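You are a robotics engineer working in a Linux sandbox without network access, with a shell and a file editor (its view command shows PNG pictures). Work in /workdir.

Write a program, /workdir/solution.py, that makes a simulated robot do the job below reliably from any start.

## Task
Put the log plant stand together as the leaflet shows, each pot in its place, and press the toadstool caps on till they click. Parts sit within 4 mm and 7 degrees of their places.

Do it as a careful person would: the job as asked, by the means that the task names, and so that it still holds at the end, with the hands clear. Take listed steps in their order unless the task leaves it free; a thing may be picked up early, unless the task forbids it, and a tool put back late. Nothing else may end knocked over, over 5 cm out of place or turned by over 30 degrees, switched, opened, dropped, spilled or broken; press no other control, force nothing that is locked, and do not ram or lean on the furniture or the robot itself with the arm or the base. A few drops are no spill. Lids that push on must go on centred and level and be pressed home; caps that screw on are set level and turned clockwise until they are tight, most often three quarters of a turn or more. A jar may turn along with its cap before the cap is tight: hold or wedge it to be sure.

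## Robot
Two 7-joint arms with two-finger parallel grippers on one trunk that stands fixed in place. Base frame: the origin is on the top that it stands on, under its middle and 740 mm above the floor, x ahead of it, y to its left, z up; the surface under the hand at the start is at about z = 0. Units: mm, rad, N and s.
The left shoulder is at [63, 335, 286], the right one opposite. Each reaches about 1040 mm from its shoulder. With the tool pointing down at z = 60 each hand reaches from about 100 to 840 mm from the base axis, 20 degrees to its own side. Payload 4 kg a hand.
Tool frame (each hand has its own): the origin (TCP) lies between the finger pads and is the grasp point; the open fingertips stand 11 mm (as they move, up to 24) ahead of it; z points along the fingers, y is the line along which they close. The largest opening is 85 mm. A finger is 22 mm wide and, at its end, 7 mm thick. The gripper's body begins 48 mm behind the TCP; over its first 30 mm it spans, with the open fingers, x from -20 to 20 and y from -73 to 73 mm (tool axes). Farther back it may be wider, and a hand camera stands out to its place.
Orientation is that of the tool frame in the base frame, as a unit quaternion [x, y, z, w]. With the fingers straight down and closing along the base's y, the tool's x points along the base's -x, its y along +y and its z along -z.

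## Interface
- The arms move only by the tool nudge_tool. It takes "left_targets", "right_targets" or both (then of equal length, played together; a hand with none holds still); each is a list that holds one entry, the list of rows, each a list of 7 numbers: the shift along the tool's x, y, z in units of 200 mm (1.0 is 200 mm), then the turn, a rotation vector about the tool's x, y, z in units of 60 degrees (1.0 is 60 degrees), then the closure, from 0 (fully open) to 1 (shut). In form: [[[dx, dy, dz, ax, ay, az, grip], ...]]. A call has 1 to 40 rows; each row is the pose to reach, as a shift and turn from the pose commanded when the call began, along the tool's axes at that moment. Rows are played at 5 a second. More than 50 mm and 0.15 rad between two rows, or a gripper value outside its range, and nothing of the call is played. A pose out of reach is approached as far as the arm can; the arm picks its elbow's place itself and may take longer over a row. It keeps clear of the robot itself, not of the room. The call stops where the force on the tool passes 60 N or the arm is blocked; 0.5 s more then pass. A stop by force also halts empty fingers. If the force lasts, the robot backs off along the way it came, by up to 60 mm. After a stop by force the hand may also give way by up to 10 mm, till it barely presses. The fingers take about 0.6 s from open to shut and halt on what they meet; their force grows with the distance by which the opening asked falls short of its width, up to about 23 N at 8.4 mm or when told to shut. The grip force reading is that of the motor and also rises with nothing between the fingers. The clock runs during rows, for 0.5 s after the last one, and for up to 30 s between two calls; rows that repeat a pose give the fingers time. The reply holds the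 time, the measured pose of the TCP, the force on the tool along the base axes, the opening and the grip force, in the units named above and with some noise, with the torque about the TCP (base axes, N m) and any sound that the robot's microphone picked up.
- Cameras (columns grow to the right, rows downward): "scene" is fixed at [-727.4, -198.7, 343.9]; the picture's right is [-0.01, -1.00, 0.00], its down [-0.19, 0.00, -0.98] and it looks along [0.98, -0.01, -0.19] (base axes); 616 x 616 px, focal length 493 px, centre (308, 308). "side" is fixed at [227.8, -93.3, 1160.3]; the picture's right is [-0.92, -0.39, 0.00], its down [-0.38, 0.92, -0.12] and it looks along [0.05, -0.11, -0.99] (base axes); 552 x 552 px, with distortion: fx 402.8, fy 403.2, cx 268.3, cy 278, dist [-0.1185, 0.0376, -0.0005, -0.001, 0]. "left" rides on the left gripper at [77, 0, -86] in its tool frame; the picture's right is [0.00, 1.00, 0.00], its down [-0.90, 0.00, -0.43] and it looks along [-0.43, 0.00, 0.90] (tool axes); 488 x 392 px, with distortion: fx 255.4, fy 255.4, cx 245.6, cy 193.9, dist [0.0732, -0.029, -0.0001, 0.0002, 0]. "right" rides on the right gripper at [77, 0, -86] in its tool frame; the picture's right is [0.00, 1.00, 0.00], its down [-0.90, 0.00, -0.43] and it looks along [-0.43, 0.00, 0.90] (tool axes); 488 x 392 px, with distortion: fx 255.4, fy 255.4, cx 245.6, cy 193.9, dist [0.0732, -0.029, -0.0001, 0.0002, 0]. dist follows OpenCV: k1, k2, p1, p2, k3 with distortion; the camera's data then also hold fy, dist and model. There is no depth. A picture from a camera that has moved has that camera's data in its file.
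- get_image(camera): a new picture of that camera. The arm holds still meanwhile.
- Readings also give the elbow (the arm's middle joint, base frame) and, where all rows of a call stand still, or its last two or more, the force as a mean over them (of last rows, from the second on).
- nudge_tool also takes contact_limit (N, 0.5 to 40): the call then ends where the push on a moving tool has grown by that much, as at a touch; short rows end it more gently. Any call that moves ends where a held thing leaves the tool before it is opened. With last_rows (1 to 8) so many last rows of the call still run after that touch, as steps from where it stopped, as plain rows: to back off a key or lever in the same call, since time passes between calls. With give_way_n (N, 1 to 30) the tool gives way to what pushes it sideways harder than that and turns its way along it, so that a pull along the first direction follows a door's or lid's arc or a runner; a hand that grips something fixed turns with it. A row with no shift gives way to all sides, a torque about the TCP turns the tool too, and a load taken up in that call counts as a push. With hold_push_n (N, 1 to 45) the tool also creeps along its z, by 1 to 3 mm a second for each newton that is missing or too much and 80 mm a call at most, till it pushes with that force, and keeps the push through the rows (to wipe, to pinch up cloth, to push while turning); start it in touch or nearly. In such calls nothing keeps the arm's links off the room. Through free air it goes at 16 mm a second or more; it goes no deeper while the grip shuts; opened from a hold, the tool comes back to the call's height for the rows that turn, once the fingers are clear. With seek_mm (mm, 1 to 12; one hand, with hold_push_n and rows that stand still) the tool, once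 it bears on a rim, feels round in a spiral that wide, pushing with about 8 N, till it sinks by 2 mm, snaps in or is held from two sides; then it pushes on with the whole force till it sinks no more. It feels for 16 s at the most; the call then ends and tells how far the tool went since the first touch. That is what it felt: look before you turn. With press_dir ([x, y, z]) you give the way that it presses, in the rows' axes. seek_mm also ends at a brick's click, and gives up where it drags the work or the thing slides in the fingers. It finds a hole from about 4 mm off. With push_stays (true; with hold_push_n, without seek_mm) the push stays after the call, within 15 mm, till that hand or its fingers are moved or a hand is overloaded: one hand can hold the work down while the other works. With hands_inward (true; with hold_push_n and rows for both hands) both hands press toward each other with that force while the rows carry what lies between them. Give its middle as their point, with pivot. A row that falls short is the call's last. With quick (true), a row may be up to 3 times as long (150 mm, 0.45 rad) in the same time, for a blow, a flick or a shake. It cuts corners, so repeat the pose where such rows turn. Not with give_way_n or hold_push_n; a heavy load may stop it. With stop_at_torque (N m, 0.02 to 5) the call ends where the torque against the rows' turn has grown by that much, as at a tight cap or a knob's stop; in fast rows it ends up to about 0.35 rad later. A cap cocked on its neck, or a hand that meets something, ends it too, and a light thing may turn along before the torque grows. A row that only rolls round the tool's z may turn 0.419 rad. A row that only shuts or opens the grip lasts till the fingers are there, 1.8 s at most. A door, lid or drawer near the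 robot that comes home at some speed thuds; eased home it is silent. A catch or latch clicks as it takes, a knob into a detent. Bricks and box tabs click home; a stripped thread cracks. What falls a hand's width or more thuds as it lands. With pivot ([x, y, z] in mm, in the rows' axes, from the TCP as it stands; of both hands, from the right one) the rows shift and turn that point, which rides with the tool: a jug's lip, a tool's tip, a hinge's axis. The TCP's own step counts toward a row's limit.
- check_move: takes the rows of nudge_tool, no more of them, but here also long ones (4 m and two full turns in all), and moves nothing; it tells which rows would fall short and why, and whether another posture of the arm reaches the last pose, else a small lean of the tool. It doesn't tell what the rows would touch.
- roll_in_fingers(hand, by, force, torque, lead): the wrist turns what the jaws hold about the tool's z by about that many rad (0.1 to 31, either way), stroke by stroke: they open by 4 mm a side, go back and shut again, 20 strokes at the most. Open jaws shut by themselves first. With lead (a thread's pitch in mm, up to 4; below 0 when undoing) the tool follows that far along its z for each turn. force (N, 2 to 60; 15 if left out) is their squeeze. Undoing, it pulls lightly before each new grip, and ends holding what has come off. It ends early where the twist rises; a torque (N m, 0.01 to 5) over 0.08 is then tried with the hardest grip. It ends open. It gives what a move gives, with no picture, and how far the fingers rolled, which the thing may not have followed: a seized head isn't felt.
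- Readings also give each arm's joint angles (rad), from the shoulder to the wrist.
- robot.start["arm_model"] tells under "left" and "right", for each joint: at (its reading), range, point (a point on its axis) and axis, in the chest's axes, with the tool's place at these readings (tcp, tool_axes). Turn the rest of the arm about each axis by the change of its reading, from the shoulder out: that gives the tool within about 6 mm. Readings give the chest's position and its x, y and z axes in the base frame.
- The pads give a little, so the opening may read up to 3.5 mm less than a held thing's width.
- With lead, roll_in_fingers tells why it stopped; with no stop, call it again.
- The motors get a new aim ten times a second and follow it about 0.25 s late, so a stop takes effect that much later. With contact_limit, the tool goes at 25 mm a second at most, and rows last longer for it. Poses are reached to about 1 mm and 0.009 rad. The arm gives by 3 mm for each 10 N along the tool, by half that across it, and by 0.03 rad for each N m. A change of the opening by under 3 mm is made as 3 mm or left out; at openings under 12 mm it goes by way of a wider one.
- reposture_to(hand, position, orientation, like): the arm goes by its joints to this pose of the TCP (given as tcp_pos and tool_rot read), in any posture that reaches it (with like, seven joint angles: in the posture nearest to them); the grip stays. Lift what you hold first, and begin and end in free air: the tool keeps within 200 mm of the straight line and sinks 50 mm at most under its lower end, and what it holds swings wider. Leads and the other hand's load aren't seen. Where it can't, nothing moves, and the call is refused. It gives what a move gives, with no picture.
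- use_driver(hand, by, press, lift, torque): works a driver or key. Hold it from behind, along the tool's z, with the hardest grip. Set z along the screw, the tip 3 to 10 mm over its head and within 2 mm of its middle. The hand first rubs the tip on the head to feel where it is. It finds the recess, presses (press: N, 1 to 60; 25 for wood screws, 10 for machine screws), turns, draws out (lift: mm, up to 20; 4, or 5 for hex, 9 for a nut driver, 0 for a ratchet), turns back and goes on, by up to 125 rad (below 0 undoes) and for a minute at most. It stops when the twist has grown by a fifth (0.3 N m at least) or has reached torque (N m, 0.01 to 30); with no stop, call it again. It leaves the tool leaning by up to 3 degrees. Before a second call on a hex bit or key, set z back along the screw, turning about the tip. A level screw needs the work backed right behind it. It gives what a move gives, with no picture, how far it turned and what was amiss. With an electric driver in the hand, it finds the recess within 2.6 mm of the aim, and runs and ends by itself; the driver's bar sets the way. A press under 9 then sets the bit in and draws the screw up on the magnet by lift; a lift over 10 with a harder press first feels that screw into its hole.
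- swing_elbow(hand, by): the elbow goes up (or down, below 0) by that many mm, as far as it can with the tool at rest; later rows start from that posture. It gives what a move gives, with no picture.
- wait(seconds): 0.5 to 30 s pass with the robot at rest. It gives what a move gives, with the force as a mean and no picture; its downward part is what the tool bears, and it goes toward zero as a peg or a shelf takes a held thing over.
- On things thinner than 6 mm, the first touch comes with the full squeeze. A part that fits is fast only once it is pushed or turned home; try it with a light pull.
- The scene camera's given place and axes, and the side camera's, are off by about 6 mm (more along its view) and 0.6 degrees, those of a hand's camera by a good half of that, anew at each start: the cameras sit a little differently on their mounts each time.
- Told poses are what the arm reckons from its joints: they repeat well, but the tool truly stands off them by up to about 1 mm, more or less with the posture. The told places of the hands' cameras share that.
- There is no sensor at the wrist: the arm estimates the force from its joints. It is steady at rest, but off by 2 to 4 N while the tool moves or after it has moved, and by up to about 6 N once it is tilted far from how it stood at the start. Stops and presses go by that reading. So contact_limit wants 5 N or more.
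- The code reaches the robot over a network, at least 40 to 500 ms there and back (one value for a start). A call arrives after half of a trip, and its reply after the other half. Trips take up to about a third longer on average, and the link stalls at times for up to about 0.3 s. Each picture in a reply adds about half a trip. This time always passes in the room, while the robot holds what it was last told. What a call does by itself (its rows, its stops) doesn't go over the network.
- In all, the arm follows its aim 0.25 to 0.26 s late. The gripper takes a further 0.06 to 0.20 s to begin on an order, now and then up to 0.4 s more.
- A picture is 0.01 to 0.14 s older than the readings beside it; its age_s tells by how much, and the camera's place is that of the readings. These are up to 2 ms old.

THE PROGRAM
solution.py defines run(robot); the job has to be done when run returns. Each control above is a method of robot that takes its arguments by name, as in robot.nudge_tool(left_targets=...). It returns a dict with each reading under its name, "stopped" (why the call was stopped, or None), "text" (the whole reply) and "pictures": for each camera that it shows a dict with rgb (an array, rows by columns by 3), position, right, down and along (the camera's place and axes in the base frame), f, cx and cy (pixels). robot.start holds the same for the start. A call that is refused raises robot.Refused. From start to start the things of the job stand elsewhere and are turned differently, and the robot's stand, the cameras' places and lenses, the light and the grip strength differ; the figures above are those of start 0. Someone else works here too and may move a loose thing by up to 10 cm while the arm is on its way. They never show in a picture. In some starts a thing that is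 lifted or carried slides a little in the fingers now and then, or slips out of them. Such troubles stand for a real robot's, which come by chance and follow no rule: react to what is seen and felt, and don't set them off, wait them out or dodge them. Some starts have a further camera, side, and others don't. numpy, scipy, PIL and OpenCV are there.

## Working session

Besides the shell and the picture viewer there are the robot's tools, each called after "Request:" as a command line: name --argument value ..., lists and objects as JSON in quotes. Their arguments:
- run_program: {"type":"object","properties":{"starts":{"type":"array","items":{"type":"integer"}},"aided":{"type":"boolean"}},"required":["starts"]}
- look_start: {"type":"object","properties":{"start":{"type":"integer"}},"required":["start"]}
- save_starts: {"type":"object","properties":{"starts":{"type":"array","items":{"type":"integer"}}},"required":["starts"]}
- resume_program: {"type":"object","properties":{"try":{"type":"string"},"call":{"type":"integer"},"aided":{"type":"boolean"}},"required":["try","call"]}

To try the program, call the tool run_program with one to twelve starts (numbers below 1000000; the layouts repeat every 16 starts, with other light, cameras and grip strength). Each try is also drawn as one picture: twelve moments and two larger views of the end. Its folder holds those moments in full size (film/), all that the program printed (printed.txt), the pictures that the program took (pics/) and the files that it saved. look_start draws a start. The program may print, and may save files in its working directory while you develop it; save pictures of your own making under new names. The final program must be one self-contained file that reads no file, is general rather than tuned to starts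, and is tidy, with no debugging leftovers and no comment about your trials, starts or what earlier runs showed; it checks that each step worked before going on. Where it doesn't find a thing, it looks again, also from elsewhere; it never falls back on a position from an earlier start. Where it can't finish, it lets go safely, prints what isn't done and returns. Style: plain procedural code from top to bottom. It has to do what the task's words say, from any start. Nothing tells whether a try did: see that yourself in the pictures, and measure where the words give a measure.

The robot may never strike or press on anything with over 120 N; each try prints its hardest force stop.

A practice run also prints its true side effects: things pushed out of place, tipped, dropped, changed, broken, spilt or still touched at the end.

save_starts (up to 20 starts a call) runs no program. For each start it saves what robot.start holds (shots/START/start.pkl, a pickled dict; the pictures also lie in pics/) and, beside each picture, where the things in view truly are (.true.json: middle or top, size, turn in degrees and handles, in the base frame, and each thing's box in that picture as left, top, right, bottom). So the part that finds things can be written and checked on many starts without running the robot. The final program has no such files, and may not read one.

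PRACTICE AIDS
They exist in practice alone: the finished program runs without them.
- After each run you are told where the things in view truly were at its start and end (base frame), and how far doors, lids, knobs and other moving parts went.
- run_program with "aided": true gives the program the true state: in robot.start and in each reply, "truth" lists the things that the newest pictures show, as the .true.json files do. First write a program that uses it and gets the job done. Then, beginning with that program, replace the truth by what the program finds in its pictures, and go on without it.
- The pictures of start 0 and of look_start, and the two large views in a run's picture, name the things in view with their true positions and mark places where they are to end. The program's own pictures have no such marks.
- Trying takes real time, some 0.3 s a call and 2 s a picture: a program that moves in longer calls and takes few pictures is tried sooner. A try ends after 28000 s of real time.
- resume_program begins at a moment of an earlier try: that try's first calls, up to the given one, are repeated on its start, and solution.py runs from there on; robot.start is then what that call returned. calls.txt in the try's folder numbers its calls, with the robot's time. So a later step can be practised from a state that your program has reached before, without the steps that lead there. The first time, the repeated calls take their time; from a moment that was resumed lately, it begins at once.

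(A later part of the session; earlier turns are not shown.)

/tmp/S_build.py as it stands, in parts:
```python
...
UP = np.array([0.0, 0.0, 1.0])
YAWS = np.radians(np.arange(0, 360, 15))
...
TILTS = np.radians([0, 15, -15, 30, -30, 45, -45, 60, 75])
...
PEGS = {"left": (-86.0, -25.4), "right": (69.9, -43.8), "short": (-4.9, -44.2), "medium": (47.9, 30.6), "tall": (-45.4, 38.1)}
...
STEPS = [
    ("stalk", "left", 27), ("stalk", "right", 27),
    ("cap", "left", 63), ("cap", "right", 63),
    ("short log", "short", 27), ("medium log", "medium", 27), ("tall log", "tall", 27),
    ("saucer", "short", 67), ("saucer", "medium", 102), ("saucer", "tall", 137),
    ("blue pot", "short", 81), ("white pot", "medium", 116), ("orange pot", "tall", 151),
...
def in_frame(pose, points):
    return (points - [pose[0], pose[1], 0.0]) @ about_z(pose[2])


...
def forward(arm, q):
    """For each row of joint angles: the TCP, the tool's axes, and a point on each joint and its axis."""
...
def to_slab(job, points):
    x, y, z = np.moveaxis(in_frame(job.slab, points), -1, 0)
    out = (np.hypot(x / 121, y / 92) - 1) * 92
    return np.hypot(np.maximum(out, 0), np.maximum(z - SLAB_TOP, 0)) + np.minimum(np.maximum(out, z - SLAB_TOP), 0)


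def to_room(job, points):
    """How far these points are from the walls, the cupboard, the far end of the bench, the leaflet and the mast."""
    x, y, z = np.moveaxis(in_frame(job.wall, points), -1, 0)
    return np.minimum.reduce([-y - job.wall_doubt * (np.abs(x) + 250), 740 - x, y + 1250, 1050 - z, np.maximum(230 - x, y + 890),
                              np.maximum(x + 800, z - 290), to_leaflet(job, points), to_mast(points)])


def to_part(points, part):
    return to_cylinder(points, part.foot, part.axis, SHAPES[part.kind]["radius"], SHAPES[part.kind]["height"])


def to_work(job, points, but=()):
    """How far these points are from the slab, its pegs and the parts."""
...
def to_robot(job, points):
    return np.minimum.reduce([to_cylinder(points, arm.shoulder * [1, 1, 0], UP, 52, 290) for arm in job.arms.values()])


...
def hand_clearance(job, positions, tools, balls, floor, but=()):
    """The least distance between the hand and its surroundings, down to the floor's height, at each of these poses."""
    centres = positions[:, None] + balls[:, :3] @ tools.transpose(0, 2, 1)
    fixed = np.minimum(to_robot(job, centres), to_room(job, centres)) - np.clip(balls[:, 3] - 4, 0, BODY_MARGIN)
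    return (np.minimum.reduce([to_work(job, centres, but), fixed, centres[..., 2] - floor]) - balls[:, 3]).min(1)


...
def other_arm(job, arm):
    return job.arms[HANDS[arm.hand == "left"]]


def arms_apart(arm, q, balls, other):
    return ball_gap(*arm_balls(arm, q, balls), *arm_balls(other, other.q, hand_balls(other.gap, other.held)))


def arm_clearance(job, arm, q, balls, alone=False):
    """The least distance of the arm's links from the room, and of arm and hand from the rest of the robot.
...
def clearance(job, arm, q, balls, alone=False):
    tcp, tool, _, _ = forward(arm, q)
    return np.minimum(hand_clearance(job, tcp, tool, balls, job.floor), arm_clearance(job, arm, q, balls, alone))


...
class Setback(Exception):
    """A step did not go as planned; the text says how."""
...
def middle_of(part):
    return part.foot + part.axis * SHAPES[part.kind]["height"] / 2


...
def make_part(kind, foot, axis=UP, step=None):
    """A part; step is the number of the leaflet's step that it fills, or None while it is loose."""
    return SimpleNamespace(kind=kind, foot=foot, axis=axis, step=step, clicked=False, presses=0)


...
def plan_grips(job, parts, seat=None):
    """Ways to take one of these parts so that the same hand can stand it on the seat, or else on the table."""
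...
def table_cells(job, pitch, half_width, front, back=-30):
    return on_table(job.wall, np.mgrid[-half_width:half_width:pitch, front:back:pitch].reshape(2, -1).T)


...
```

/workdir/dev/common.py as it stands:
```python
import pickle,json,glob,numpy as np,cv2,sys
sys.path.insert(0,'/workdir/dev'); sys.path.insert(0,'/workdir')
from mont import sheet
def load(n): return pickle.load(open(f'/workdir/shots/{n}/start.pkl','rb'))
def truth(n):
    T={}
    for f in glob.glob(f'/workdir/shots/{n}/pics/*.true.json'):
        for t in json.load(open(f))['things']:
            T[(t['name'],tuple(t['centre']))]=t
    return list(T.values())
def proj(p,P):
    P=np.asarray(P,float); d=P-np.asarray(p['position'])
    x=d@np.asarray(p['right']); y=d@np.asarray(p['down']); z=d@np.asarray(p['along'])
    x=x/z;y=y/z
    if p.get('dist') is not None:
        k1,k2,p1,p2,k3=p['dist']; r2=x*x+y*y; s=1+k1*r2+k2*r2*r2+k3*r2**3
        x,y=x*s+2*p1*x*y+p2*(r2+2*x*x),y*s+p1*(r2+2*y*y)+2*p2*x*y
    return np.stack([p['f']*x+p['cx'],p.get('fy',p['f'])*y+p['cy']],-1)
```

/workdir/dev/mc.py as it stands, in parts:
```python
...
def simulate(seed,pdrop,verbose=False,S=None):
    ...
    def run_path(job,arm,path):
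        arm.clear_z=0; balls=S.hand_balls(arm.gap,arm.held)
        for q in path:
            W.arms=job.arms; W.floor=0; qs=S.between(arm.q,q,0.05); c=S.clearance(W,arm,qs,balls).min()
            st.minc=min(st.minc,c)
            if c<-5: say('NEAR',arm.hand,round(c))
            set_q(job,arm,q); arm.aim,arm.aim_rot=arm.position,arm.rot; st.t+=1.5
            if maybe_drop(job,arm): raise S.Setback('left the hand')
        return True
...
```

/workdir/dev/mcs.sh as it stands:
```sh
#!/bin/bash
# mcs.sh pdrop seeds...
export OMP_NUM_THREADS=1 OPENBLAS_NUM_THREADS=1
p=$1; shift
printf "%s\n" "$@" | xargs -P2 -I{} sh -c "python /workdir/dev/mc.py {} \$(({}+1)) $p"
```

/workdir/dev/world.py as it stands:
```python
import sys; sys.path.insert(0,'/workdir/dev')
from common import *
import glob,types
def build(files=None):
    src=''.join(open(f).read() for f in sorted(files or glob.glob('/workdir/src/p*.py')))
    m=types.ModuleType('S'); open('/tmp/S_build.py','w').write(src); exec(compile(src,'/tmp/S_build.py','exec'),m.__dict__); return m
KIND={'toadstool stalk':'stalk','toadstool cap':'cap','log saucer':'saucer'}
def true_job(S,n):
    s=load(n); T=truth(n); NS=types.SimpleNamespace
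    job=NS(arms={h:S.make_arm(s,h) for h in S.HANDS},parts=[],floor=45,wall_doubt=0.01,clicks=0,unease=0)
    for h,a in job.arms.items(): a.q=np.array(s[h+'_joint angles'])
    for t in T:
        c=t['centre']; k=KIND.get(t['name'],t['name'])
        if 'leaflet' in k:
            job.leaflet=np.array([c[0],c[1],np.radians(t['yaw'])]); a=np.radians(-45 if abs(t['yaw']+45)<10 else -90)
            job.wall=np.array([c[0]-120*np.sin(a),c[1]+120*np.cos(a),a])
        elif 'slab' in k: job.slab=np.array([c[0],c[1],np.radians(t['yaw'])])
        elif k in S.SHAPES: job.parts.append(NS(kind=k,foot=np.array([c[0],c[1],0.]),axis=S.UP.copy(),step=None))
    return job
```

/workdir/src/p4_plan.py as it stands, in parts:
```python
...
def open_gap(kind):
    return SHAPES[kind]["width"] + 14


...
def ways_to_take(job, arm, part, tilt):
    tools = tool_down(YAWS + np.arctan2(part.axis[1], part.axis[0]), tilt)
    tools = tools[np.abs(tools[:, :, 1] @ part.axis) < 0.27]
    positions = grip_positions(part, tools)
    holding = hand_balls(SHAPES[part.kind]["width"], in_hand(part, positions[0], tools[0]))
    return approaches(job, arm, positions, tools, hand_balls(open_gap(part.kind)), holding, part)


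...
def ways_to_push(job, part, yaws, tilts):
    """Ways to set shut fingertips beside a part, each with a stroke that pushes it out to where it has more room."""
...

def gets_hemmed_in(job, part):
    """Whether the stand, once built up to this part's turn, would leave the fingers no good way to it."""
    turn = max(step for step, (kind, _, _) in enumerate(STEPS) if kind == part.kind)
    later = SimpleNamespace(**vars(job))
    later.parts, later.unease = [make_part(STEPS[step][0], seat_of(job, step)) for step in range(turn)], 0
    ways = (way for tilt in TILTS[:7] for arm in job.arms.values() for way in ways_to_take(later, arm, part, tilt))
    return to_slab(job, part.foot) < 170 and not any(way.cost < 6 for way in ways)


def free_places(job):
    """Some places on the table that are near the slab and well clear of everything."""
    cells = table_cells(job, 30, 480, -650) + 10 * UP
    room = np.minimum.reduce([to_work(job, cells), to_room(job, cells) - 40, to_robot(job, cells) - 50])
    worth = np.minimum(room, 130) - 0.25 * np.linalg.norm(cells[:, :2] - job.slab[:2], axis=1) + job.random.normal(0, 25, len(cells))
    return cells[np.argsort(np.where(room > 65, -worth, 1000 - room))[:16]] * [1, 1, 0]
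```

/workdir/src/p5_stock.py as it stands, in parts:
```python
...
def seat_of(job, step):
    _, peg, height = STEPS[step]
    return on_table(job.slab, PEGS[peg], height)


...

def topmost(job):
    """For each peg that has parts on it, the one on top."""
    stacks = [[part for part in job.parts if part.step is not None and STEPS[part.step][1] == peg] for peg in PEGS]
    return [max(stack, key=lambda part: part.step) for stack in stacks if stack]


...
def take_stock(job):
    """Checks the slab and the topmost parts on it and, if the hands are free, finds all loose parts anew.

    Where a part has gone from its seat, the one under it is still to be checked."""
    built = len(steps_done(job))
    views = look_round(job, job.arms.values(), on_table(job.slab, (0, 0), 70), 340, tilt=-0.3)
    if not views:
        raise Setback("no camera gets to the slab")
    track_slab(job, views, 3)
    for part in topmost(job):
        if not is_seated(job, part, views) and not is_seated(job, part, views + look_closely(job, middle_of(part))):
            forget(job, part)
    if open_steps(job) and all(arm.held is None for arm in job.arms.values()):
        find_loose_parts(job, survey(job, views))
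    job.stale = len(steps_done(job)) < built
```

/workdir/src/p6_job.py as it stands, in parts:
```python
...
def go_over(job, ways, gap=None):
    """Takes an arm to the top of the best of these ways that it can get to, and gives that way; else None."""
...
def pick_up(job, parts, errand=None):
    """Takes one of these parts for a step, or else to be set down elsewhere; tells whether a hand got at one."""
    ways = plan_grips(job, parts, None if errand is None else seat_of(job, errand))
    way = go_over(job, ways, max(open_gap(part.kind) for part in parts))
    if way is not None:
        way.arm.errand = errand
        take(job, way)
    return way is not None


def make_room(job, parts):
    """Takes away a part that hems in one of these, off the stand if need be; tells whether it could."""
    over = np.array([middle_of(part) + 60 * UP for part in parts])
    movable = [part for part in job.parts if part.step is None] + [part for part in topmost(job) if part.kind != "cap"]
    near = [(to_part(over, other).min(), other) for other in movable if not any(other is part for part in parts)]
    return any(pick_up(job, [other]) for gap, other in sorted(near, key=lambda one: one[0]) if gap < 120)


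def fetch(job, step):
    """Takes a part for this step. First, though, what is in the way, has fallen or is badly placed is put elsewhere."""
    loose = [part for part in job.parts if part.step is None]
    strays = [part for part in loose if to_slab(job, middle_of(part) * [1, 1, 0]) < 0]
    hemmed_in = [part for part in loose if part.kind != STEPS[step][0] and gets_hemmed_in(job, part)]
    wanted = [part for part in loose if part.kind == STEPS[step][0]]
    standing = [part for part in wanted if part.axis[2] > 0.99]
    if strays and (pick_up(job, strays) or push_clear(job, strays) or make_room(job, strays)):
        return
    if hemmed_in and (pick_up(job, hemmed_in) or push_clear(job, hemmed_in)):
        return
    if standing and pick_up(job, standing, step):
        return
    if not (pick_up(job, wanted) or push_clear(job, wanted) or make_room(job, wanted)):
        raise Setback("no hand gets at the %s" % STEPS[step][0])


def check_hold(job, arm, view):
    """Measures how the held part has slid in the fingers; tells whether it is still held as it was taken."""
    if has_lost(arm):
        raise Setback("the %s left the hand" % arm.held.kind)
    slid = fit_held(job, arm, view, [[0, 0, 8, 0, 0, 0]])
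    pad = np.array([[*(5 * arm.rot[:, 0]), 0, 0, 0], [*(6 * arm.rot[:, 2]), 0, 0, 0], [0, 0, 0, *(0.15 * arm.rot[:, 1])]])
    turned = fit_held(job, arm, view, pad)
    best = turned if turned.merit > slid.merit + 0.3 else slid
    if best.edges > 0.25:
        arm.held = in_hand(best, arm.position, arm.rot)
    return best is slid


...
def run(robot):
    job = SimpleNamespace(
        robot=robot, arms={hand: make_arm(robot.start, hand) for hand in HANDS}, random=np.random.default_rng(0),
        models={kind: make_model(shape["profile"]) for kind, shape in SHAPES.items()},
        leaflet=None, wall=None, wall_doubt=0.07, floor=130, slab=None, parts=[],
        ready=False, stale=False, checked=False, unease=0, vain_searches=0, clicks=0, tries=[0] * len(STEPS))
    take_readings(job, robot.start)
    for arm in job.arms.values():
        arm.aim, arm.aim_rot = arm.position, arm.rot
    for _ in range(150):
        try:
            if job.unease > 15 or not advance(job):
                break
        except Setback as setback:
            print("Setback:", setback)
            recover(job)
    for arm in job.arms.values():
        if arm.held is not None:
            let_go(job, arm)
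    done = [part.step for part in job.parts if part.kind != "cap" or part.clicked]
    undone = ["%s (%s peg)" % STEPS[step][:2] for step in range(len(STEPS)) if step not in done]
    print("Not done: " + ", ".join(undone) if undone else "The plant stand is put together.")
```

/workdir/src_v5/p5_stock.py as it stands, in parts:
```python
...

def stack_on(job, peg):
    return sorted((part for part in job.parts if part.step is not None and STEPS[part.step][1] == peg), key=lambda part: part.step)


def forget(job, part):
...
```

View /workdir/view/v.png

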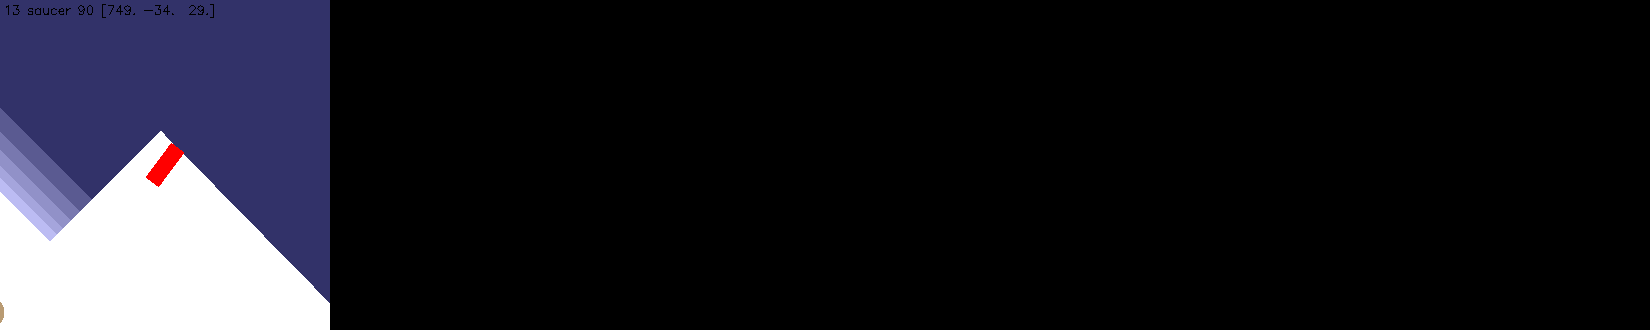

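```bash
cd /workdir; cat > /tmp/edit2.py <<'EOF'
import re
def sub(path,old,new):
    s=open(path).read(); assert s.count(old)==1,(path,s.count(old),old[:60]); open(path,'w').write(s.replace(old,new))
sub('src/p4_plan.py','''def gets_hemmed_in(job, part):
    """Whether the stand, once built up to this part's turn, would leave the fingers no good way to it."""
    turn = max(step for step, (kind, _, _) in enumerate(STEPS) if kind == part.kind)
    later = SimpleNamespace(**vars(job))
    later.parts, later.unease = [make_part(STEPS[step][0], seat_of(job, step)) for step in range(turn)], 0
    ways = (way for tilt in TILTS[:7] for arm in job.arms.values() for way in ways_to_take(later, arm, part, tilt))
    return to_slab(job, part.foot) < 170 and not any(way.cost < 6 for way in ways)
''','''def takes_among(job, part, others, tilts):
    """The ways to take a part if just these others were about."""
    then = SimpleNamespace(**vars(job))
    then.parts, then.unease = others, 0
    return (way for tilt in tilts for arm in job.arms.values() for way in ways_to_take(then, arm, part, tilt))


def gets_hemmed_in(job, part):
    """Whether the stand, once built up to this part's turn, would leave the fingers no good way to it."""
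    turn = max(step for step, (kind, _, _) in enumerate(STEPS) if kind == part.kind)
    stand = [make_part(STEPS[step][0], seat_of(job, step)) for step in range(turn)]
    return to_slab(job, part.foot) < 170 and not any(way.cost < 6 for way in takes_among(job, part, stand, TILTS[:7]))


def in_the_way(job, part):
    """Parts, loose or topmost on the stand, that have to go before a hand gets at this one; the likeliest first."""
    left, gone = [other for other in job.parts if other is not part], []
    for other in sorted(left, key=lambda other: to_part(middle_of(part) + 60 * UP, other))[:10]:
        stack = [other] if other.step is None else [one for one in stack_on(job, STEPS[other.step][1]) if one.step >= other.step]
        if stack[-1].kind == "cap" and stack[-1].step is not None:
            continue
        left, gone = [one for one in left if not any(one is above for above in stack)], [stack[-1]] + gone
        if any(way.cost < 9 for way in takes_among(job, part, left, TILTS)):
            return gone
    return []
''')
sub('src/p5_stock.py','''def topmost(job):
    """For each peg that has parts on it, the one on top."""
    stacks = [[part for part in job.parts if part.step is not None and STEPS[part.step][1] == peg] for peg in PEGS]
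    return [max(stack, key=lambda part: part.step) for stack in stacks if stack]
''','''def stack_on(job, peg):
    """The parts on a peg, from the lowest up."""
    return sorted((part for part in job.parts if part.step is not None and STEPS[part.step][1] == peg), key=lambda part: part.step)
''')
sub('src/p5_stock.py','''    for part in topmost(job):
''','''    for part in [part for peg in PEGS for part in stack_on(job, peg)[-1:]]:
''')
s=open('src/p6_job.py').read()
a=s.index('def make_room(job, parts):'); b=s.index('def check_hold(')
s=s[:a]+'''def make_room(job, parts):
    """Takes away a part that hems in one of these, off the stand if need be; tells whether it could."""
    return any(pick_up(job, [other]) for part in parts for other in in_the_way(job, part))


def get_out(job, parts, step):
    """Takes one of these parts to put it elsewhere, or else does something toward that; tells whether it could."""
    remedies = (push_clear, make_room) if job.tries[step] < 3 else (make_room, push_clear)
    return bool(parts) and (pick_up(job, parts) or any(remedy(job, parts) for remedy in remedies))


def fetch(job, step):
    """Takes a part for this step. First, though, what is in the way, has fallen or is badly placed is put elsewhere."""
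    loose = [part for part in job.parts if part.step is None]
    if get_out(job, [part for part in loose if to_slab(job, middle_of(part) * [1, 1, 0]) < 0], step):
        return
    if get_out(job, [part for part in loose if part.kind != STEPS[step][0] and gets_hemmed_in(job, part)], step):
        return
    wanted = [part for part in loose if part.kind == STEPS[step][0]]
    if not (pick_up(job, [part for part in wanted if part.axis[2] > 0.99], step) or get_out(job, wanted, step)):
        raise Setback("no hand gets at the %s" % STEPS[step][0])


'''+s[b:]
s=s.replace('''    way = go_over(job, ways, max(open_gap(part.kind) for part in parts))
''','''    way = go_over(job, ways, max((open_gap(part.kind) for part in parts), default=None))
''')
open('src/p6_job.py','w').write(s)
EOF
python /tmp/edit2.py; grep -n topmost src/*.py dev/*.py; cd dev; rm -f /tmp/stuck/*; time ./mcs.sh 0.15 22 48 33 55 35 1
```

```text
src/p4_plan.py:181:    """Parts, loose or topmost on the stand, that have to go before a hand gets at this one; the likeliest first."""
src/p5_stock.py:238:    """Checks the slab and the topmost parts on it and, if the hands are free, finds all loose parts anew.
OK   22 t 849 cpu 33 minc 8 paths 0/89 DROP 3 SETDOWN 4 PUSH 0 Setback: no 0 Setback: there 0 NEAR 0 UNREACHED 0 SLAB 1
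FAIL 48 t 768 cpu 39 minc 22 paths 0/86 DROP 3 SETDOWN 3 PUSH 0 Setback: no 4 Setback: there 0 NEAR 0 UNREACHED 0 SLAB 0
         moved cap [201.  -1.   0.] [242.     5.57   0.  ]
         Setback: not where it was
         DROP short log [117. 182. 130.]
           lands short log [101.  -0.  18.] tilt 91 room 29
         Setback: the held thing left the tool
         SETDOWN short log [ 641. -331.   21.] lean 0 tool 46
           lands short log [ 641. -331.   24.] tilt 0 room 105
         DROP blue pot [ 293. -183.  216.]
           lands blue pot [ 293. -230.   48.] tilt 78 room 4
         Setback: left the hand
         SETDOWN saucer [ 132. -118.    8.] lean 0 tool 0
           lands saucer [ 132. -118.   11.] tilt 0 room 50
         SETDOWN short log [195. 115.  22.] lean 0 tool 0
           lands short log [195. 115.  24.] tilt 0 room 127
         DROP blue pot [ 306. -231.  156.]
           lands blue pot [ 307. -236.   48.] tilt 78 room 4
         Setback: the held thing left the tool
         Setback: no hand gets at the blue pot
         Setback: no hand gets at the blue pot
         Setback: no hand gets at the blue pot
         Not done: blue pot (short peg), white pot (medium peg), orange pot (tall peg)
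OK   33 t 960 cpu 34 minc 22 paths 0/101 DROP 3 SETDOWN 6 PUSH 0 Setback: no 1 Setback: there 0 NEAR 0 UNREACHED 0 SLAB 0
OK   55 t 1176 cpu 38 minc 17 paths 0/126 DROP 5 SETDOWN 7 PUSH 1 Setback: no 1 Setback: there 0 NEAR 0 UNREACHED 0 SLAB 0
OK   1 t 937 cpu 48 minc 17 paths 6/114 DROP 5 SETDOWN 4 PUSH 0 Setback: no 1 Setback: there 0 NEAR 0 UNREACHED 0 SLAB 0
OK   35 t 1050 cpu 58 minc -22 paths 10/116 DROP 4 SETDOWN 6 PUSH 0 Setback: no 3 Setback: there 0 NEAR 1 UNREACHED 0 SLAB 0
         moved stalk [264. 180.   0.] [179.3  133.54   0.  ]
         Setback: not where it was
         DROP stalk [183. 136. 119.]
           lands stalk [138. 241.   9.] tilt 97 room 51
         Setback: the held thing left the tool
         SETDOWN stalk [ 362. -536.   15.] lean 67 tool 45
           lands stalk [ 362. -536.    9.] tilt 97 room 109
         Setback: not where it was
         SETDOWN stalk [ 293. -354.   20.] lean 7 tool 75
           lands stalk [ 293. -354.   22.] tilt 0 room 82
         DROP medium log [-63. 143. 184.]
           lands medium log [-81. 224.  18.] tilt 91 room 84
         Setback: left the hand
         nopath right True [ 2.43  1.12  1.25  1.21 -0.78  1.4  -1.36] [ 0.82  1.32  1.13  1.85 -0.27  1.75 -2.14]
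         nopath right False [ 2.43  1.12  1.25  1.21 -0.78  1.4  -1.36] [ 0.46  1.42  1.1   1.11  0.03  1.7  -1.97]
         nopath right True [ 2.43  1.12  1.25  1.21 -0.78  1.4  -1.36] [ 0.16  1.09  0.39  1.48  0.4   1.7  -2.57]
         nopath right True [ 2.43  1.12  1.25  1.21 -0.78  1.4  -1.36] [ 0.62  1.12  0.79  1.82  0.64  0.99 -2.38]
         nopath right True [ 2.43  1.12  1.25  1.21 -0.78  1.4  -1.36] [ 0.65  1.16  0.77  1.64 -2.6  -1.14  0.86]
         nopath right True [ 2.43  1.12  1.25  1.21 -0.78  1.4  -1.36] [ 0.64  1.38  1.11  1.38  0.1   1.37 -1.94]
         nopath right True [ 2.43  1.12  1.25  1.21 -0.78  1.4  -1.36] [ 0.33  1.13  0.39  1.36  0.66  1.57 -2.43]
         nopath right True [ 2.43  1.12  1.25  1.21 -0.78  1.4  -1.36] [ 1.15  1.31  1.14  2.17  0.08  0.84 -2.01]
         SETDOWN medium log [  41. -165.   43.] lean 31 tool 75
           lands medium log [  41. -165.   18.] tilt 91 room 54
         Setback: not where it was
         nopath right False [ 2.68  0.91  0.    2.12 -2.69 -1.41  0.05] [ 0.04 -0.35  1.78  1.48 -2.8  -1.58 -0.34]
         SETDOWN medium log [ 443. -505.   39.] lean 0 tool 61
           lands medium log [ 443. -505.   42.] tilt 0 room 109
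         DROP tall log [ 72. 143. 194.]
           lands tall log [ 93. 249.  18.] tilt 91 room 0
         Setback: the held thing left the tool
         NEAR right -22
         SETDOWN tall log [ 570. -250.   56.] lean 0 tool 46
           lands tall log [ 570. -250.   60.] tilt 0 room 74
         DROP saucer [ 605. -384.  113.]
           lands saucer [ 555. -428.   29.] tilt 90 room 119
         Setback: the held thing left the tool
         nopath left True [ 0.04  0.35  2.28  1.77 -0.26  1.61  0.52] [ 1.72  0.88  0.93  1.49 -0.96  1.31  2.3 ]
         SETDOWN saucer [ 507. -526.    8.] lean 0 tool 45
           lands saucer [ 507. -526.   11.] tilt 0 room 142
         The plant stand is put together.
real	2m7.274s
user	4m11.030s
sys	0m1.431s
```

```bash
cd /workdir/dev; cat > h7.py <<'EOF'
from world import *
np.set_printoptions(linewidth=220,suppress=True,precision=2)
S=build()
job,step=pickle.load(open('/tmp/stuck/%s.pkl'%sys.argv[1],'rb'))
part=[p for p in job.parts if p.step is None and p.kind==S.STEPS[step][0]][0]
print(part.kind,S.middle_of(part),part.axis,S.in_frame(job.slab,S.middle_of(part)))
for o in sorted(job.parts,key=lambda o:S.to_part(S.middle_of(part)+60*S.UP,o)): print(o.kind,o.step,S.to_part(S.middle_of(part)+60*S.UP,o).round())
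for name,left in (('none',[]),('toadstools',[p for p in job.parts if p.kind in('cap','stalk')])):
    W=list(S.takes_among(job,part,left,S.TILTS)); print(name,len(W),min([w.cost for w in W],default=None))
G=S.in_the_way(job,part); print([(g.kind,g.step) for g in G])
for g in G: print(g.kind,len(S.plan_grips(job,[g])))
EOF
python h7.py 48; python mc.py 35 36 0.15 v | grep -B12 -A3 NEAR | cut -c1-200
```

```text
blue pot [ 306.93 -235.63   48.31] [0.61 0.77 0.21] [ 42.11 -71.91  48.31]
saucer 7 32.0
cap 3 32.0
blue pot None 36.0
stalk 1 47.0
short log 4 48.0
saucer 8 73.0
medium log 5 84.0
saucer 9 115.0
cap 2 120.0
tall log 6 122.0
stalk 0 131.0
orange pot None 219.0
white pot None 336.0
none 1175 1.770449898869281
toadstools 0 None
[]
  lands medium log [  41. -165.   18.] tilt 91 room 54
Setback: not where it was
fetch 5 ('medium log', 'medium', 27)
nopath right False [ 2.68  0.91  0.    2.12 -2.69 -1.41  0.05] [ 0.04 -0.35  1.78  1.48 -2.8  -1.58 -0.34]
SETDOWN medium log [ 443. -505.   39.] lean 0 tool 61
  lands medium log [ 443. -505.   42.] tilt 0 room 109
fetch 5 ('medium log', 'medium', 27)
fetch 6 ('tall log', 'tall', 27)
DROP tall log [ 72. 143. 194.]
  lands tall log [ 93. 249.  18.] tilt 91 room 0
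Setback: the held thing left the tool
fetch 6 ('tall log', 'tall', 27)
NEAR right -22
SETDOWN tall log [ 570. -250.   56.] lean 0 tool 46
  lands tall log [ 570. -250.   60.] tilt 0 room 74
fetch 6 ('tall log', 'tall', 27)
--
  lands saucer [ 555. -428.   29.] tilt 90 room 119
Setback: the held thing left the tool
fetch 8 ('saucer', 'medium', 102)
nopath left True [ 0.04  0.35  2.28  1.77 -0.26  1.61  0.52] [ 1.72  0.88  0.93  1.49 -0.96  1.31  2.3 ]
fetch 9 ('saucer', 'tall', 137)
SETDOWN saucer [ 507. -526.    8.] lean 0 tool 45
  lands saucer [ 507. -526.   11.] tilt 0 room 142
fetch 9 ('saucer', 'tall', 137)
fetch 10 ('blue pot', 'short', 81)
fetch 11 ('white pot', 'medium', 116)
fetch 12 ('orange pot', 'tall', 151)
The plant stand is put together.
OK   35 t 1050 cpu 60 minc -22 paths 10/116 DROP 4 SETDOWN 6 PUSH 0 Setback: no 3 Setback: there 0 NEAR 1 UNREACHED 0 SLAB 0
         moved stalk [264. 180.   0.] [179.3  133.54   0.  ]
         Setback: not where it was
         DROP stalk [183. 136. 119.]
--
         nopath right True [ 2.43  1.12  1.25  1.21 -0.78  1.4  -1.36] [ 0.64  1.38  1.11  1.38  0.1   1.37 -1.94]
         nopath right True [ 2.43  1.12  1.25  1.21 -0.78  1.4  -1.36] [ 0.33  1.13  0.39  1.36  0.66  1.57 -2.43]
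         nopath right True [ 2.43  1.12  1.25  1.21 -0.78  1.4  -1.36] [ 1.15  1.31  1.14  2.17  0.08  0.84 -2.01]
         SETDOWN medium log [  41. -165.   43.] lean 31 tool 75
           lands medium log [  41. -165.   18.] tilt 91 room 54
         Setback: not where it was
         nopath right False [ 2.68  0.91  0.    2.12 -2.69 -1.41  0.05] [ 0.04 -0.35  1.78  1.48 -2.8  -1.58 -0.34]
         SETDOWN medium log [ 443. -505.   39.] lean 0 tool 61
           lands medium log [ 443. -505.   42.] tilt 0 room 109
         DROP tall log [ 72. 143. 194.]
           lands tall log [ 93. 249.  18.] tilt 91 room 0
         Setback: the held thing left the tool
         NEAR right -22
         SETDOWN tall log [ 570. -250.   56.] lean 0 tool 46
           lands tall log [ 570. -250.   60.] tilt 0 room 74
         DROP saucer [ 605. -384.  113.]
```

```bash
cd /workdir/dev; python - <<'EOF'
s=open('mc.py').read()
old="""            if c<-5: say('NEAR',arm.hand,round(c))"""
new="""            if c<-5:
                k=S.clearance(W,arm,qs,balls).argmin(); one=qs[k:k+1]; tc,tl=S.forward(arm,one)[:2]
                say('NEAR',arm.hand,round(c),'at',k,len(qs),'hand',S.hand_clearance(W,tc,tl,balls,0).round(),'alone',S.arm_clearance(W,arm,one,balls,True).round(),'apart',S.arms_apart(arm,one,balls,S.other_arm(W,arm)).round(),tc.round(),[f.name for f in traceback.extract_stack()[-5:-1]])"""
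assert old in s; open('mc.py','w').write(s.replace(old,new))
EOF
./mcs.sh 0.15 35 28 5 21 | grep NEAR | cut -c1-220
```

```text
OK   28 t 951 cpu 27 minc -9 paths 0/108 DROP 6 SETDOWN 4 PUSH 0 Setback: no 3 Setback: there 0 NEAR 1 UNREACHED 0 SLAB 0
         NEAR left -9 at 0 23 hand [-9.] alone [8.] apart [44.] [[  37. -247.  122.]] ['advance', 'set_down', 'go_over', 'travel']
OK   5 t 596 cpu 18 minc -17 paths 0/63 DROP 1 SETDOWN 0 PUSH 0 Setback: no 0 Setback: there 0 NEAR 1 UNREACHED 0 SLAB 1
         NEAR left -17 at 0 74 hand [-8.] alone [-17.] apart [404.] [[543. -10. 340.]] ['get_bearings', 'look_round', 'bring_camera', 'travel']
OK   35 t 1050 cpu 59 minc -22 paths 10/116 DROP 4 SETDOWN 6 PUSH 0 Setback: no 3 Setback: there 0 NEAR 1 UNREACHED 0 SLAB 0
         NEAR right -22 at 0 19 hand [-22.] alone [62.] apart [97.] [[135. 234. 120.]] ['advance', 'set_down', 'go_over', 'travel']
OK   21 t 748 cpu 24 minc -17 paths 0/91 DROP 3 SETDOWN 2 PUSH 0 Setback: no 1 Setback: there 0 NEAR 2 UNREACHED 0 SLAB 0
         NEAR left -17 at 0 74 hand [-8.] alone [-17.] apart [404.] [[543. -10. 340.]] ['get_bearings', 'look_round', 'bring_camera', 'travel']
         NEAR right -6 at 0 33 hand [-6.] alone [21.] apart [285.] [[ 135. -355.  115.]] ['advance', 'set_down', 'go_over', 'travel']
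```

```bash
cd /workdir/dev; rm -f /tmp/stuck/*; time ./mcs.sh 0.15 $(seq 64 105) > /tmp/mc3.txt 2>&1; grep -c ^OK /tmp/mc3.txt; grep -A30 ^FAIL /tmp/mc3.txt | grep -v ^OK | cut -c1-170 | head -120; ls /tmp/stuck
```

```text
41
FAIL 105 t 727 cpu 28 minc 22 paths 0/80 DROP 4 SETDOWN 2 PUSH 0 Setback: no 4 Setback: there 0 NEAR 0 UNREACHED 0 SLAB 0
         moved cap [178. -94.   0.] [ 93.53 -77.57   0.  ]
         Setback: not where it was
         DROP cap [ 159. -218.  116.]
           lands cap [ 162. -214.   10.] tilt 180 room 64
         Setback: the held thing left the tool
         SETDOWN cap [ 389. -414.   18.] lean 60 tool 75
           lands cap [ 389. -414.   10.] tilt 0 room 70
         DROP saucer [ 623. -582.  113.]
           lands saucer [ 777. -471.   29.] tilt 90 room 46
         Setback: the held thing left the tool
         DROP saucer [ 777. -472.  132.]
           lands saucer [ 767. -531.   29.] tilt 90 room 76
         Setback: the held thing left the tool
         SETDOWN saucer [ 342. -549.    8.] lean 0 tool 45
           lands saucer [ 342. -549.   11.] tilt 0 room 180
         DROP orange pot [ 349. -137.  286.]
           lands orange pot [ 308. -114.   48.] tilt 78 room 7
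         Setback: left the hand
         Setback: no hand gets at the orange pot
         Setback: no hand gets at the orange pot
         Setback: no hand gets at the orange pot
         Not done: orange pot (tall peg)
105.pkl
real	7m52.370s
user	15m27.915s
sys	0m5.957s
```

```bash
cd /workdir/dev; python h7.py 105; python stuck.py; grep ^OK /tmp/mc3.txt | awk '{d+=$12; n++} END{print n,d}'
```

```text
orange pot [ 308.05 -114.15   48.31] [ 0.19 -0.96  0.21] [-88.75  20.46  48.31]
tall log 6 28.0
saucer 9 34.0
orange pot None 36.0
cap 2 37.0
stalk 0 51.0
saucer 7 79.0
blue pot 10 83.0
short log 4 93.0
saucer 8 108.0
white pot 11 115.0
medium log 5 119.0
cap 3 154.0
stalk 1 164.0
none 1240 2.0379118348664087
toadstools 0 None
[]
41 98
```

View /workdir/view/v.png

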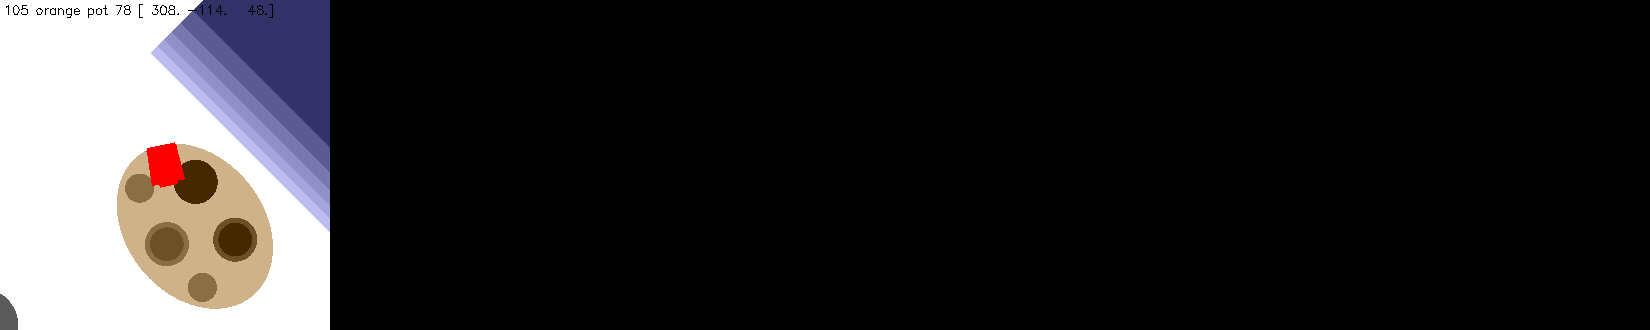

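```bash
cd /workdir; cat > /tmp/edit3.py <<'EOF'
s=open('src/p4_plan.py').read()
a=s.index('def takes_among('); b=s.index('def free_places(')
s=s[:a]+'''def with_parts(job, parts):
    """The job as it would stand with just these parts about."""
    return SimpleNamespace(**dict(vars(job), parts=parts, unease=0))


def can_take(job, part, tilts, most_cost):
    return any(way.cost < most_cost for tilt in tilts for arm in job.arms.values() for way in ways_to_take(job, arm, part, tilt))


def gets_hemmed_in(job, part):
    """Whether the stand, once built up to this part's turn, would leave the fingers no good way to it."""
    turn = max(step for step, (kind, _, _) in enumerate(STEPS) if kind == part.kind)
    later = with_parts(job, [make_part(STEPS[step][0], seat_of(job, step)) for step in range(turn)])
    return to_slab(job, part.foot) < 170 and not can_take(later, part, TILTS[:7], 6)


def in_the_way(job, part):
    """Parts, loose or topmost on the stand, that have to go before a hand can take this one, or at least push it."""
    left, gone = [other for other in job.parts if other is not part], []
    stuck = not ways_to_push(job, part, YAWS[::6], TILTS[:5])
    for other in sorted(left, key=lambda other: to_part(middle_of(part) + 60 * UP, other))[:10]:
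        stack = [other] if other.step is None else [one for one in stack_on(job, STEPS[other.step][1]) if one.step >= other.step]
        if stack[-1].kind == "cap" and stack[-1].step is not None:
            continue
        left, gone = [one for one in left if not any(one is above for above in stack)], [stack[-1]] + gone
        then = with_parts(job, left)
        if can_take(then, part, TILTS, 9) or stuck and ways_to_push(then, part, YAWS[::6], TILTS[:5]):
            return gone
    return []


'''+s[b:]
open('src/p4_plan.py','w').write(s)
EOF
python /tmp/edit3.py; cd dev; rm -f /tmp/stuck/*; time ./mcs.sh 0.15 22 48 105 33 | cut -c1-150
```

```text
OK   22 t 866 cpu 31 minc 8 paths 0/91 DROP 3 SETDOWN 4 PUSH 0 Setback: no 0 Setback: there 0 NEAR 0 UNREACHED 0 SLAB 1
OK   105 t 998 cpu 32 minc 22 paths 0/103 DROP 4 SETDOWN 6 PUSH 1 Setback: no 1 Setback: there 0 NEAR 0 UNREACHED 0 SLAB 0
OK   33 t 960 cpu 35 minc 22 paths 0/101 DROP 3 SETDOWN 6 PUSH 0 Setback: no 1 Setback: there 0 NEAR 0 UNREACHED 0 SLAB 0
FAIL 48 t 1585 cpu 104 minc 22 paths 0/167 DROP 7 SETDOWN 32 PUSH 0 Setback: no 1 Setback: there 0 NEAR 0 UNREACHED 0 SLAB 0
         moved cap [201.  -1.   0.] [242.     5.57   0.  ]
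         Setback: not where it was
         DROP short log [117. 182. 130.]
           lands short log [101.  -0.  18.] tilt 91 room 29
         Setback: the held thing left the tool
         SETDOWN short log [ 641. -331.   21.] lean 0 tool 46
           lands short log [ 641. -331.   24.] tilt 0 room 105
         DROP blue pot [ 293. -183.  216.]
           lands blue pot [ 293. -230.   48.] tilt 78 room 4
         Setback: left the hand
         SETDOWN saucer [195.  30.   8.] lean 0 tool 0
           lands saucer [195.  30.  11.] tilt 0 room 58
         SETDOWN short log [ 259. -331.   21.] lean 0 tool 0
           lands short log [ 259. -331.   24.] tilt 0 room 63
         DROP blue pot [ 306. -231.  156.]
           lands blue pot [ 307. -236.   48.] tilt 78 room 4
         Setback: the held thing left the tool
         SETDOWN saucer [ 513. -373.    8.] lean 0 tool 0
           lands saucer [ 513. -373.   11.] tilt 0 room 101
         SETDOWN medium log [ 429. -331.   39.] lean 0 tool 0
           lands medium log [ 429. -331.   42.] tilt 0 room 47
         SETDOWN short log [ 110. -140.   21.] lean 0 tool 0
           lands short log [ 110. -140.   24.] tilt 0 room 80
         SETDOWN saucer [ 259. -331.    8.] lean 0 tool 0
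           lands saucer [ 259. -331.   11.] tilt 0 room 56
         SETDOWN saucer [ 259. -331.    8.] lean 0 tool 0
           lands saucer [ 259. -331.   11.] tilt 0 room 56
         SETDOWN saucer [ 238. -309.    8.] lean 0 tool 0
           lands saucer [ 238. -309.   11.] tilt 0 room 52
         SETDOWN saucer [ 259. -331.    8.] lean 0 tool 0
           lands saucer [ 259. -331.   11.] tilt 0 room 56
         SETDOWN saucer [ 259. -331.    8.] lean 0 tool 0
           lands saucer [ 259. -331.   11.] tilt 0 room 56
         SETDOWN saucer [ 238. -352.    8.] lean 0 tool 0
           lands saucer [ 238. -352.   11.] tilt 0 room 85
         SETDOWN tall log [195. 157.  56.] lean 0 tool 0
           lands tall log [195. 157.  60.] tilt 0 room 79
         DROP saucer [ 239. -348.  115.]
           lands saucer [ 250. -336.   11.] tilt 180 room 65
         Setback: the held thing left the tool
real	1m45.296s
user	3m23.003s
sys	0m1.432s
```

```bash
cd /workdir; python - <<'EOF'
s=open('src/p4_plan.py').read()
old='''    """Some places on the table that are near the slab and well clear of everything."""
    cells = table_cells(job, 30, 480, -650) + 10 * UP
    room = np.minimum.reduce([to_work(job, cells), to_room(job, cells) - 40, to_robot(job, cells) - 50])
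'''
new='''    """Some places on the table that are near the slab and well clear of everything, most of all of what has fallen."""
    cells = table_cells(job, 30, 480, -650) + 10 * UP
    fallen = [to_part(cells, part) - 130 for part in job.parts if part.axis[2] < 0.99]
    room = np.minimum.reduce([to_work(job, cells), to_room(job, cells) - 40, to_robot(job, cells) - 50, *fallen])
'''
assert old in s; open('src/p4_plan.py','w').write(s.replace(old,new))
EOF
cd dev; rm -f /tmp/stuck/*; time ./mcs.sh 0.15 48 105 | cut -c1-150
```

```text
OK   105 t 1076 cpu 38 minc 22 paths 1/113 DROP 4 SETDOWN 6 PUSH 1 Setback: no 1 Setback: there 1 NEAR 0 UNREACHED 0 SLAB 0
FAIL 48 t 1527 cpu 109 minc -10 paths 0/155 DROP 7 SETDOWN 32 PUSH 0 Setback: no 1 Setback: there 0 NEAR 1 UNREACHED 0 SLAB 0
         moved cap [201.  -1.   0.] [242.     5.57   0.  ]
         Setback: not where it was
         DROP short log [117. 182. 130.]
           lands short log [101.  -0.  18.] tilt 91 room 29
         Setback: the held thing left the tool
         SETDOWN short log [ 641. -331.   21.] lean 0 tool 46
           lands short log [ 641. -331.   24.] tilt 0 room 105
         DROP blue pot [ 293. -183.  216.]
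           lands blue pot [ 293. -230.   48.] tilt 78 room 4
         Setback: left the hand
         SETDOWN saucer [195.  30.   8.] lean 0 tool 0
           lands saucer [195.  30.  11.] tilt 0 room 58
         SETDOWN short log [301. 263.  22.] lean 0 tool 0
           lands short log [301. 263.  24.] tilt 0 room 118
         DROP blue pot [ 306. -231.  156.]
           lands blue pot [ 307. -236.   48.] tilt 78 room 4
         Setback: the held thing left the tool
         SETDOWN saucer [ 535. -394.    8.] lean 0 tool 0
           lands saucer [ 535. -394.   11.] tilt 0 room 117
         SETDOWN medium log [ 365. -479.   39.] lean 0 tool 0
           lands medium log [ 365. -479.   42.] tilt 0 room 85
         SETDOWN saucer [195. 157.   8.] lean 0 tool 0
           lands saucer [195. 157.  11.] tilt 0 room 68
         SETDOWN tall log [ 556. -288.   56.] lean 0 tool 0
           lands tall log [ 556. -288.   60.] tilt 0 room 51
         SETDOWN orange pot [ 683. -415.   22.] lean 0 tool 0
           lands orange pot [ 683. -415.   25.] tilt 0 room 98
         SETDOWN medium log [ 619. -352.   39.] lean 0 tool 0
           lands medium log [ 619. -352.   42.] tilt 0 room 47
         SETDOWN tall log [ 407. -437.   56.] lean 0 tool 0
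           lands tall log [ 407. -437.   60.] tilt 0 room 86
         SETDOWN tall log [ 344. -500.   56.] lean 0 tool 0
           lands tall log [ 344. -500.   60.] tilt 0 room 94
         SETDOWN tall log [ 407. -437.   56.] lean 0 tool 0
           lands tall log [ 407. -437.   60.] tilt 0 room 86
         SETDOWN tall log [ 344. -500.   56.] lean 0 tool 0
           lands tall log [ 344. -500.   60.] tilt 0 room 94
         DROP tall log [ 344. -500.  194.]
           lands tall log [ 417. -527.   18.] tilt 91 room 15
         Setback: the held thing left the tool
real	1m49.628s
user	2m26.074s
sys	0m1.271s
```

```bash
cd /workdir; python - <<'EOF'
s=open('src/p6_job.py').read()
a=s.index('def get_out('); b=s.index('def check_hold(')
s=s[:a]+'''def get_out(job, parts):
    """Takes one of these parts to put it elsewhere, or else does something toward that; tells whether it could."""
    if not parts or pick_up(job, parts):
        return bool(parts)
    job.tangles += 1
    return any(remedy(job, parts) for remedy in ((push_clear, make_room) if job.tangles % 3 else (make_room, push_clear)))


def fetch(job, step):
    """Takes a part for this step. First, though, what is in the way, has fallen or is badly placed is put elsewhere."""
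    loose = [part for part in job.parts if part.step is None]
    if get_out(job, [part for part in loose if to_slab(job, middle_of(part) * [1, 1, 0]) < 0]):
        return
    if get_out(job, [part for part in loose if part.kind != STEPS[step][0] and gets_hemmed_in(job, part)]):
        return
    wanted = [part for part in loose if part.kind == STEPS[step][0]]
    standing = [part for part in wanted if part.axis[2] > 0.99]
    if not (standing and pick_up(job, standing, step) or get_out(job, wanted)):
        raise Setback("no hand gets at the %s" % STEPS[step][0])


'''+s[b:]
s=s.replace("max((open_gap(part.kind) for part in parts), default=None))","max(open_gap(part.kind) for part in parts))")
s=s.replace("unease=0, vain_searches=0, clicks=0,","unease=0, vain_searches=0, tangles=0, clicks=0,")
open('src/p6_job.py','w').write(s)
EOF
cd dev; rm -f /tmp/stuck/*; time ./mcs.sh 0.15 48 105 22 33 | cut -c1-150
```

```text
OK   105 t 1014 cpu 36 minc 21 paths 0/100 DROP 4 SETDOWN 6 PUSH 1 Setback: no 1 Setback: there 0 NEAR 0 UNREACHED 0 SLAB 0
OK   48 t 1176 cpu 43 minc 22 paths 0/117 DROP 3 SETDOWN 8 PUSH 1 Setback: no 1 Setback: there 0 NEAR 0 UNREACHED 0 SLAB 0
OK   22 t 1012 cpu 39 minc 8 paths 0/109 DROP 3 SETDOWN 4 PUSH 4 Setback: no 0 Setback: there 0 NEAR 0 UNREACHED 0 SLAB 1
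OK   33 t 971 cpu 33 minc 22 paths 0/102 DROP 3 SETDOWN 6 PUSH 0 Setback: no 1 Setback: there 0 NEAR 0 UNREACHED 0 SLAB 0
real	1m17.403s
user	2m31.058s
sys	0m1.019s
```

```bash
cd /workdir; mkdir -p src_v6; cp src/p*.py src_v6/; cat src/p*.py dev/spy.py dev/inj.py > solution.py; python -c "import ast;ast.parse(open('solution.py').read())"
```

```text
(no output)
```

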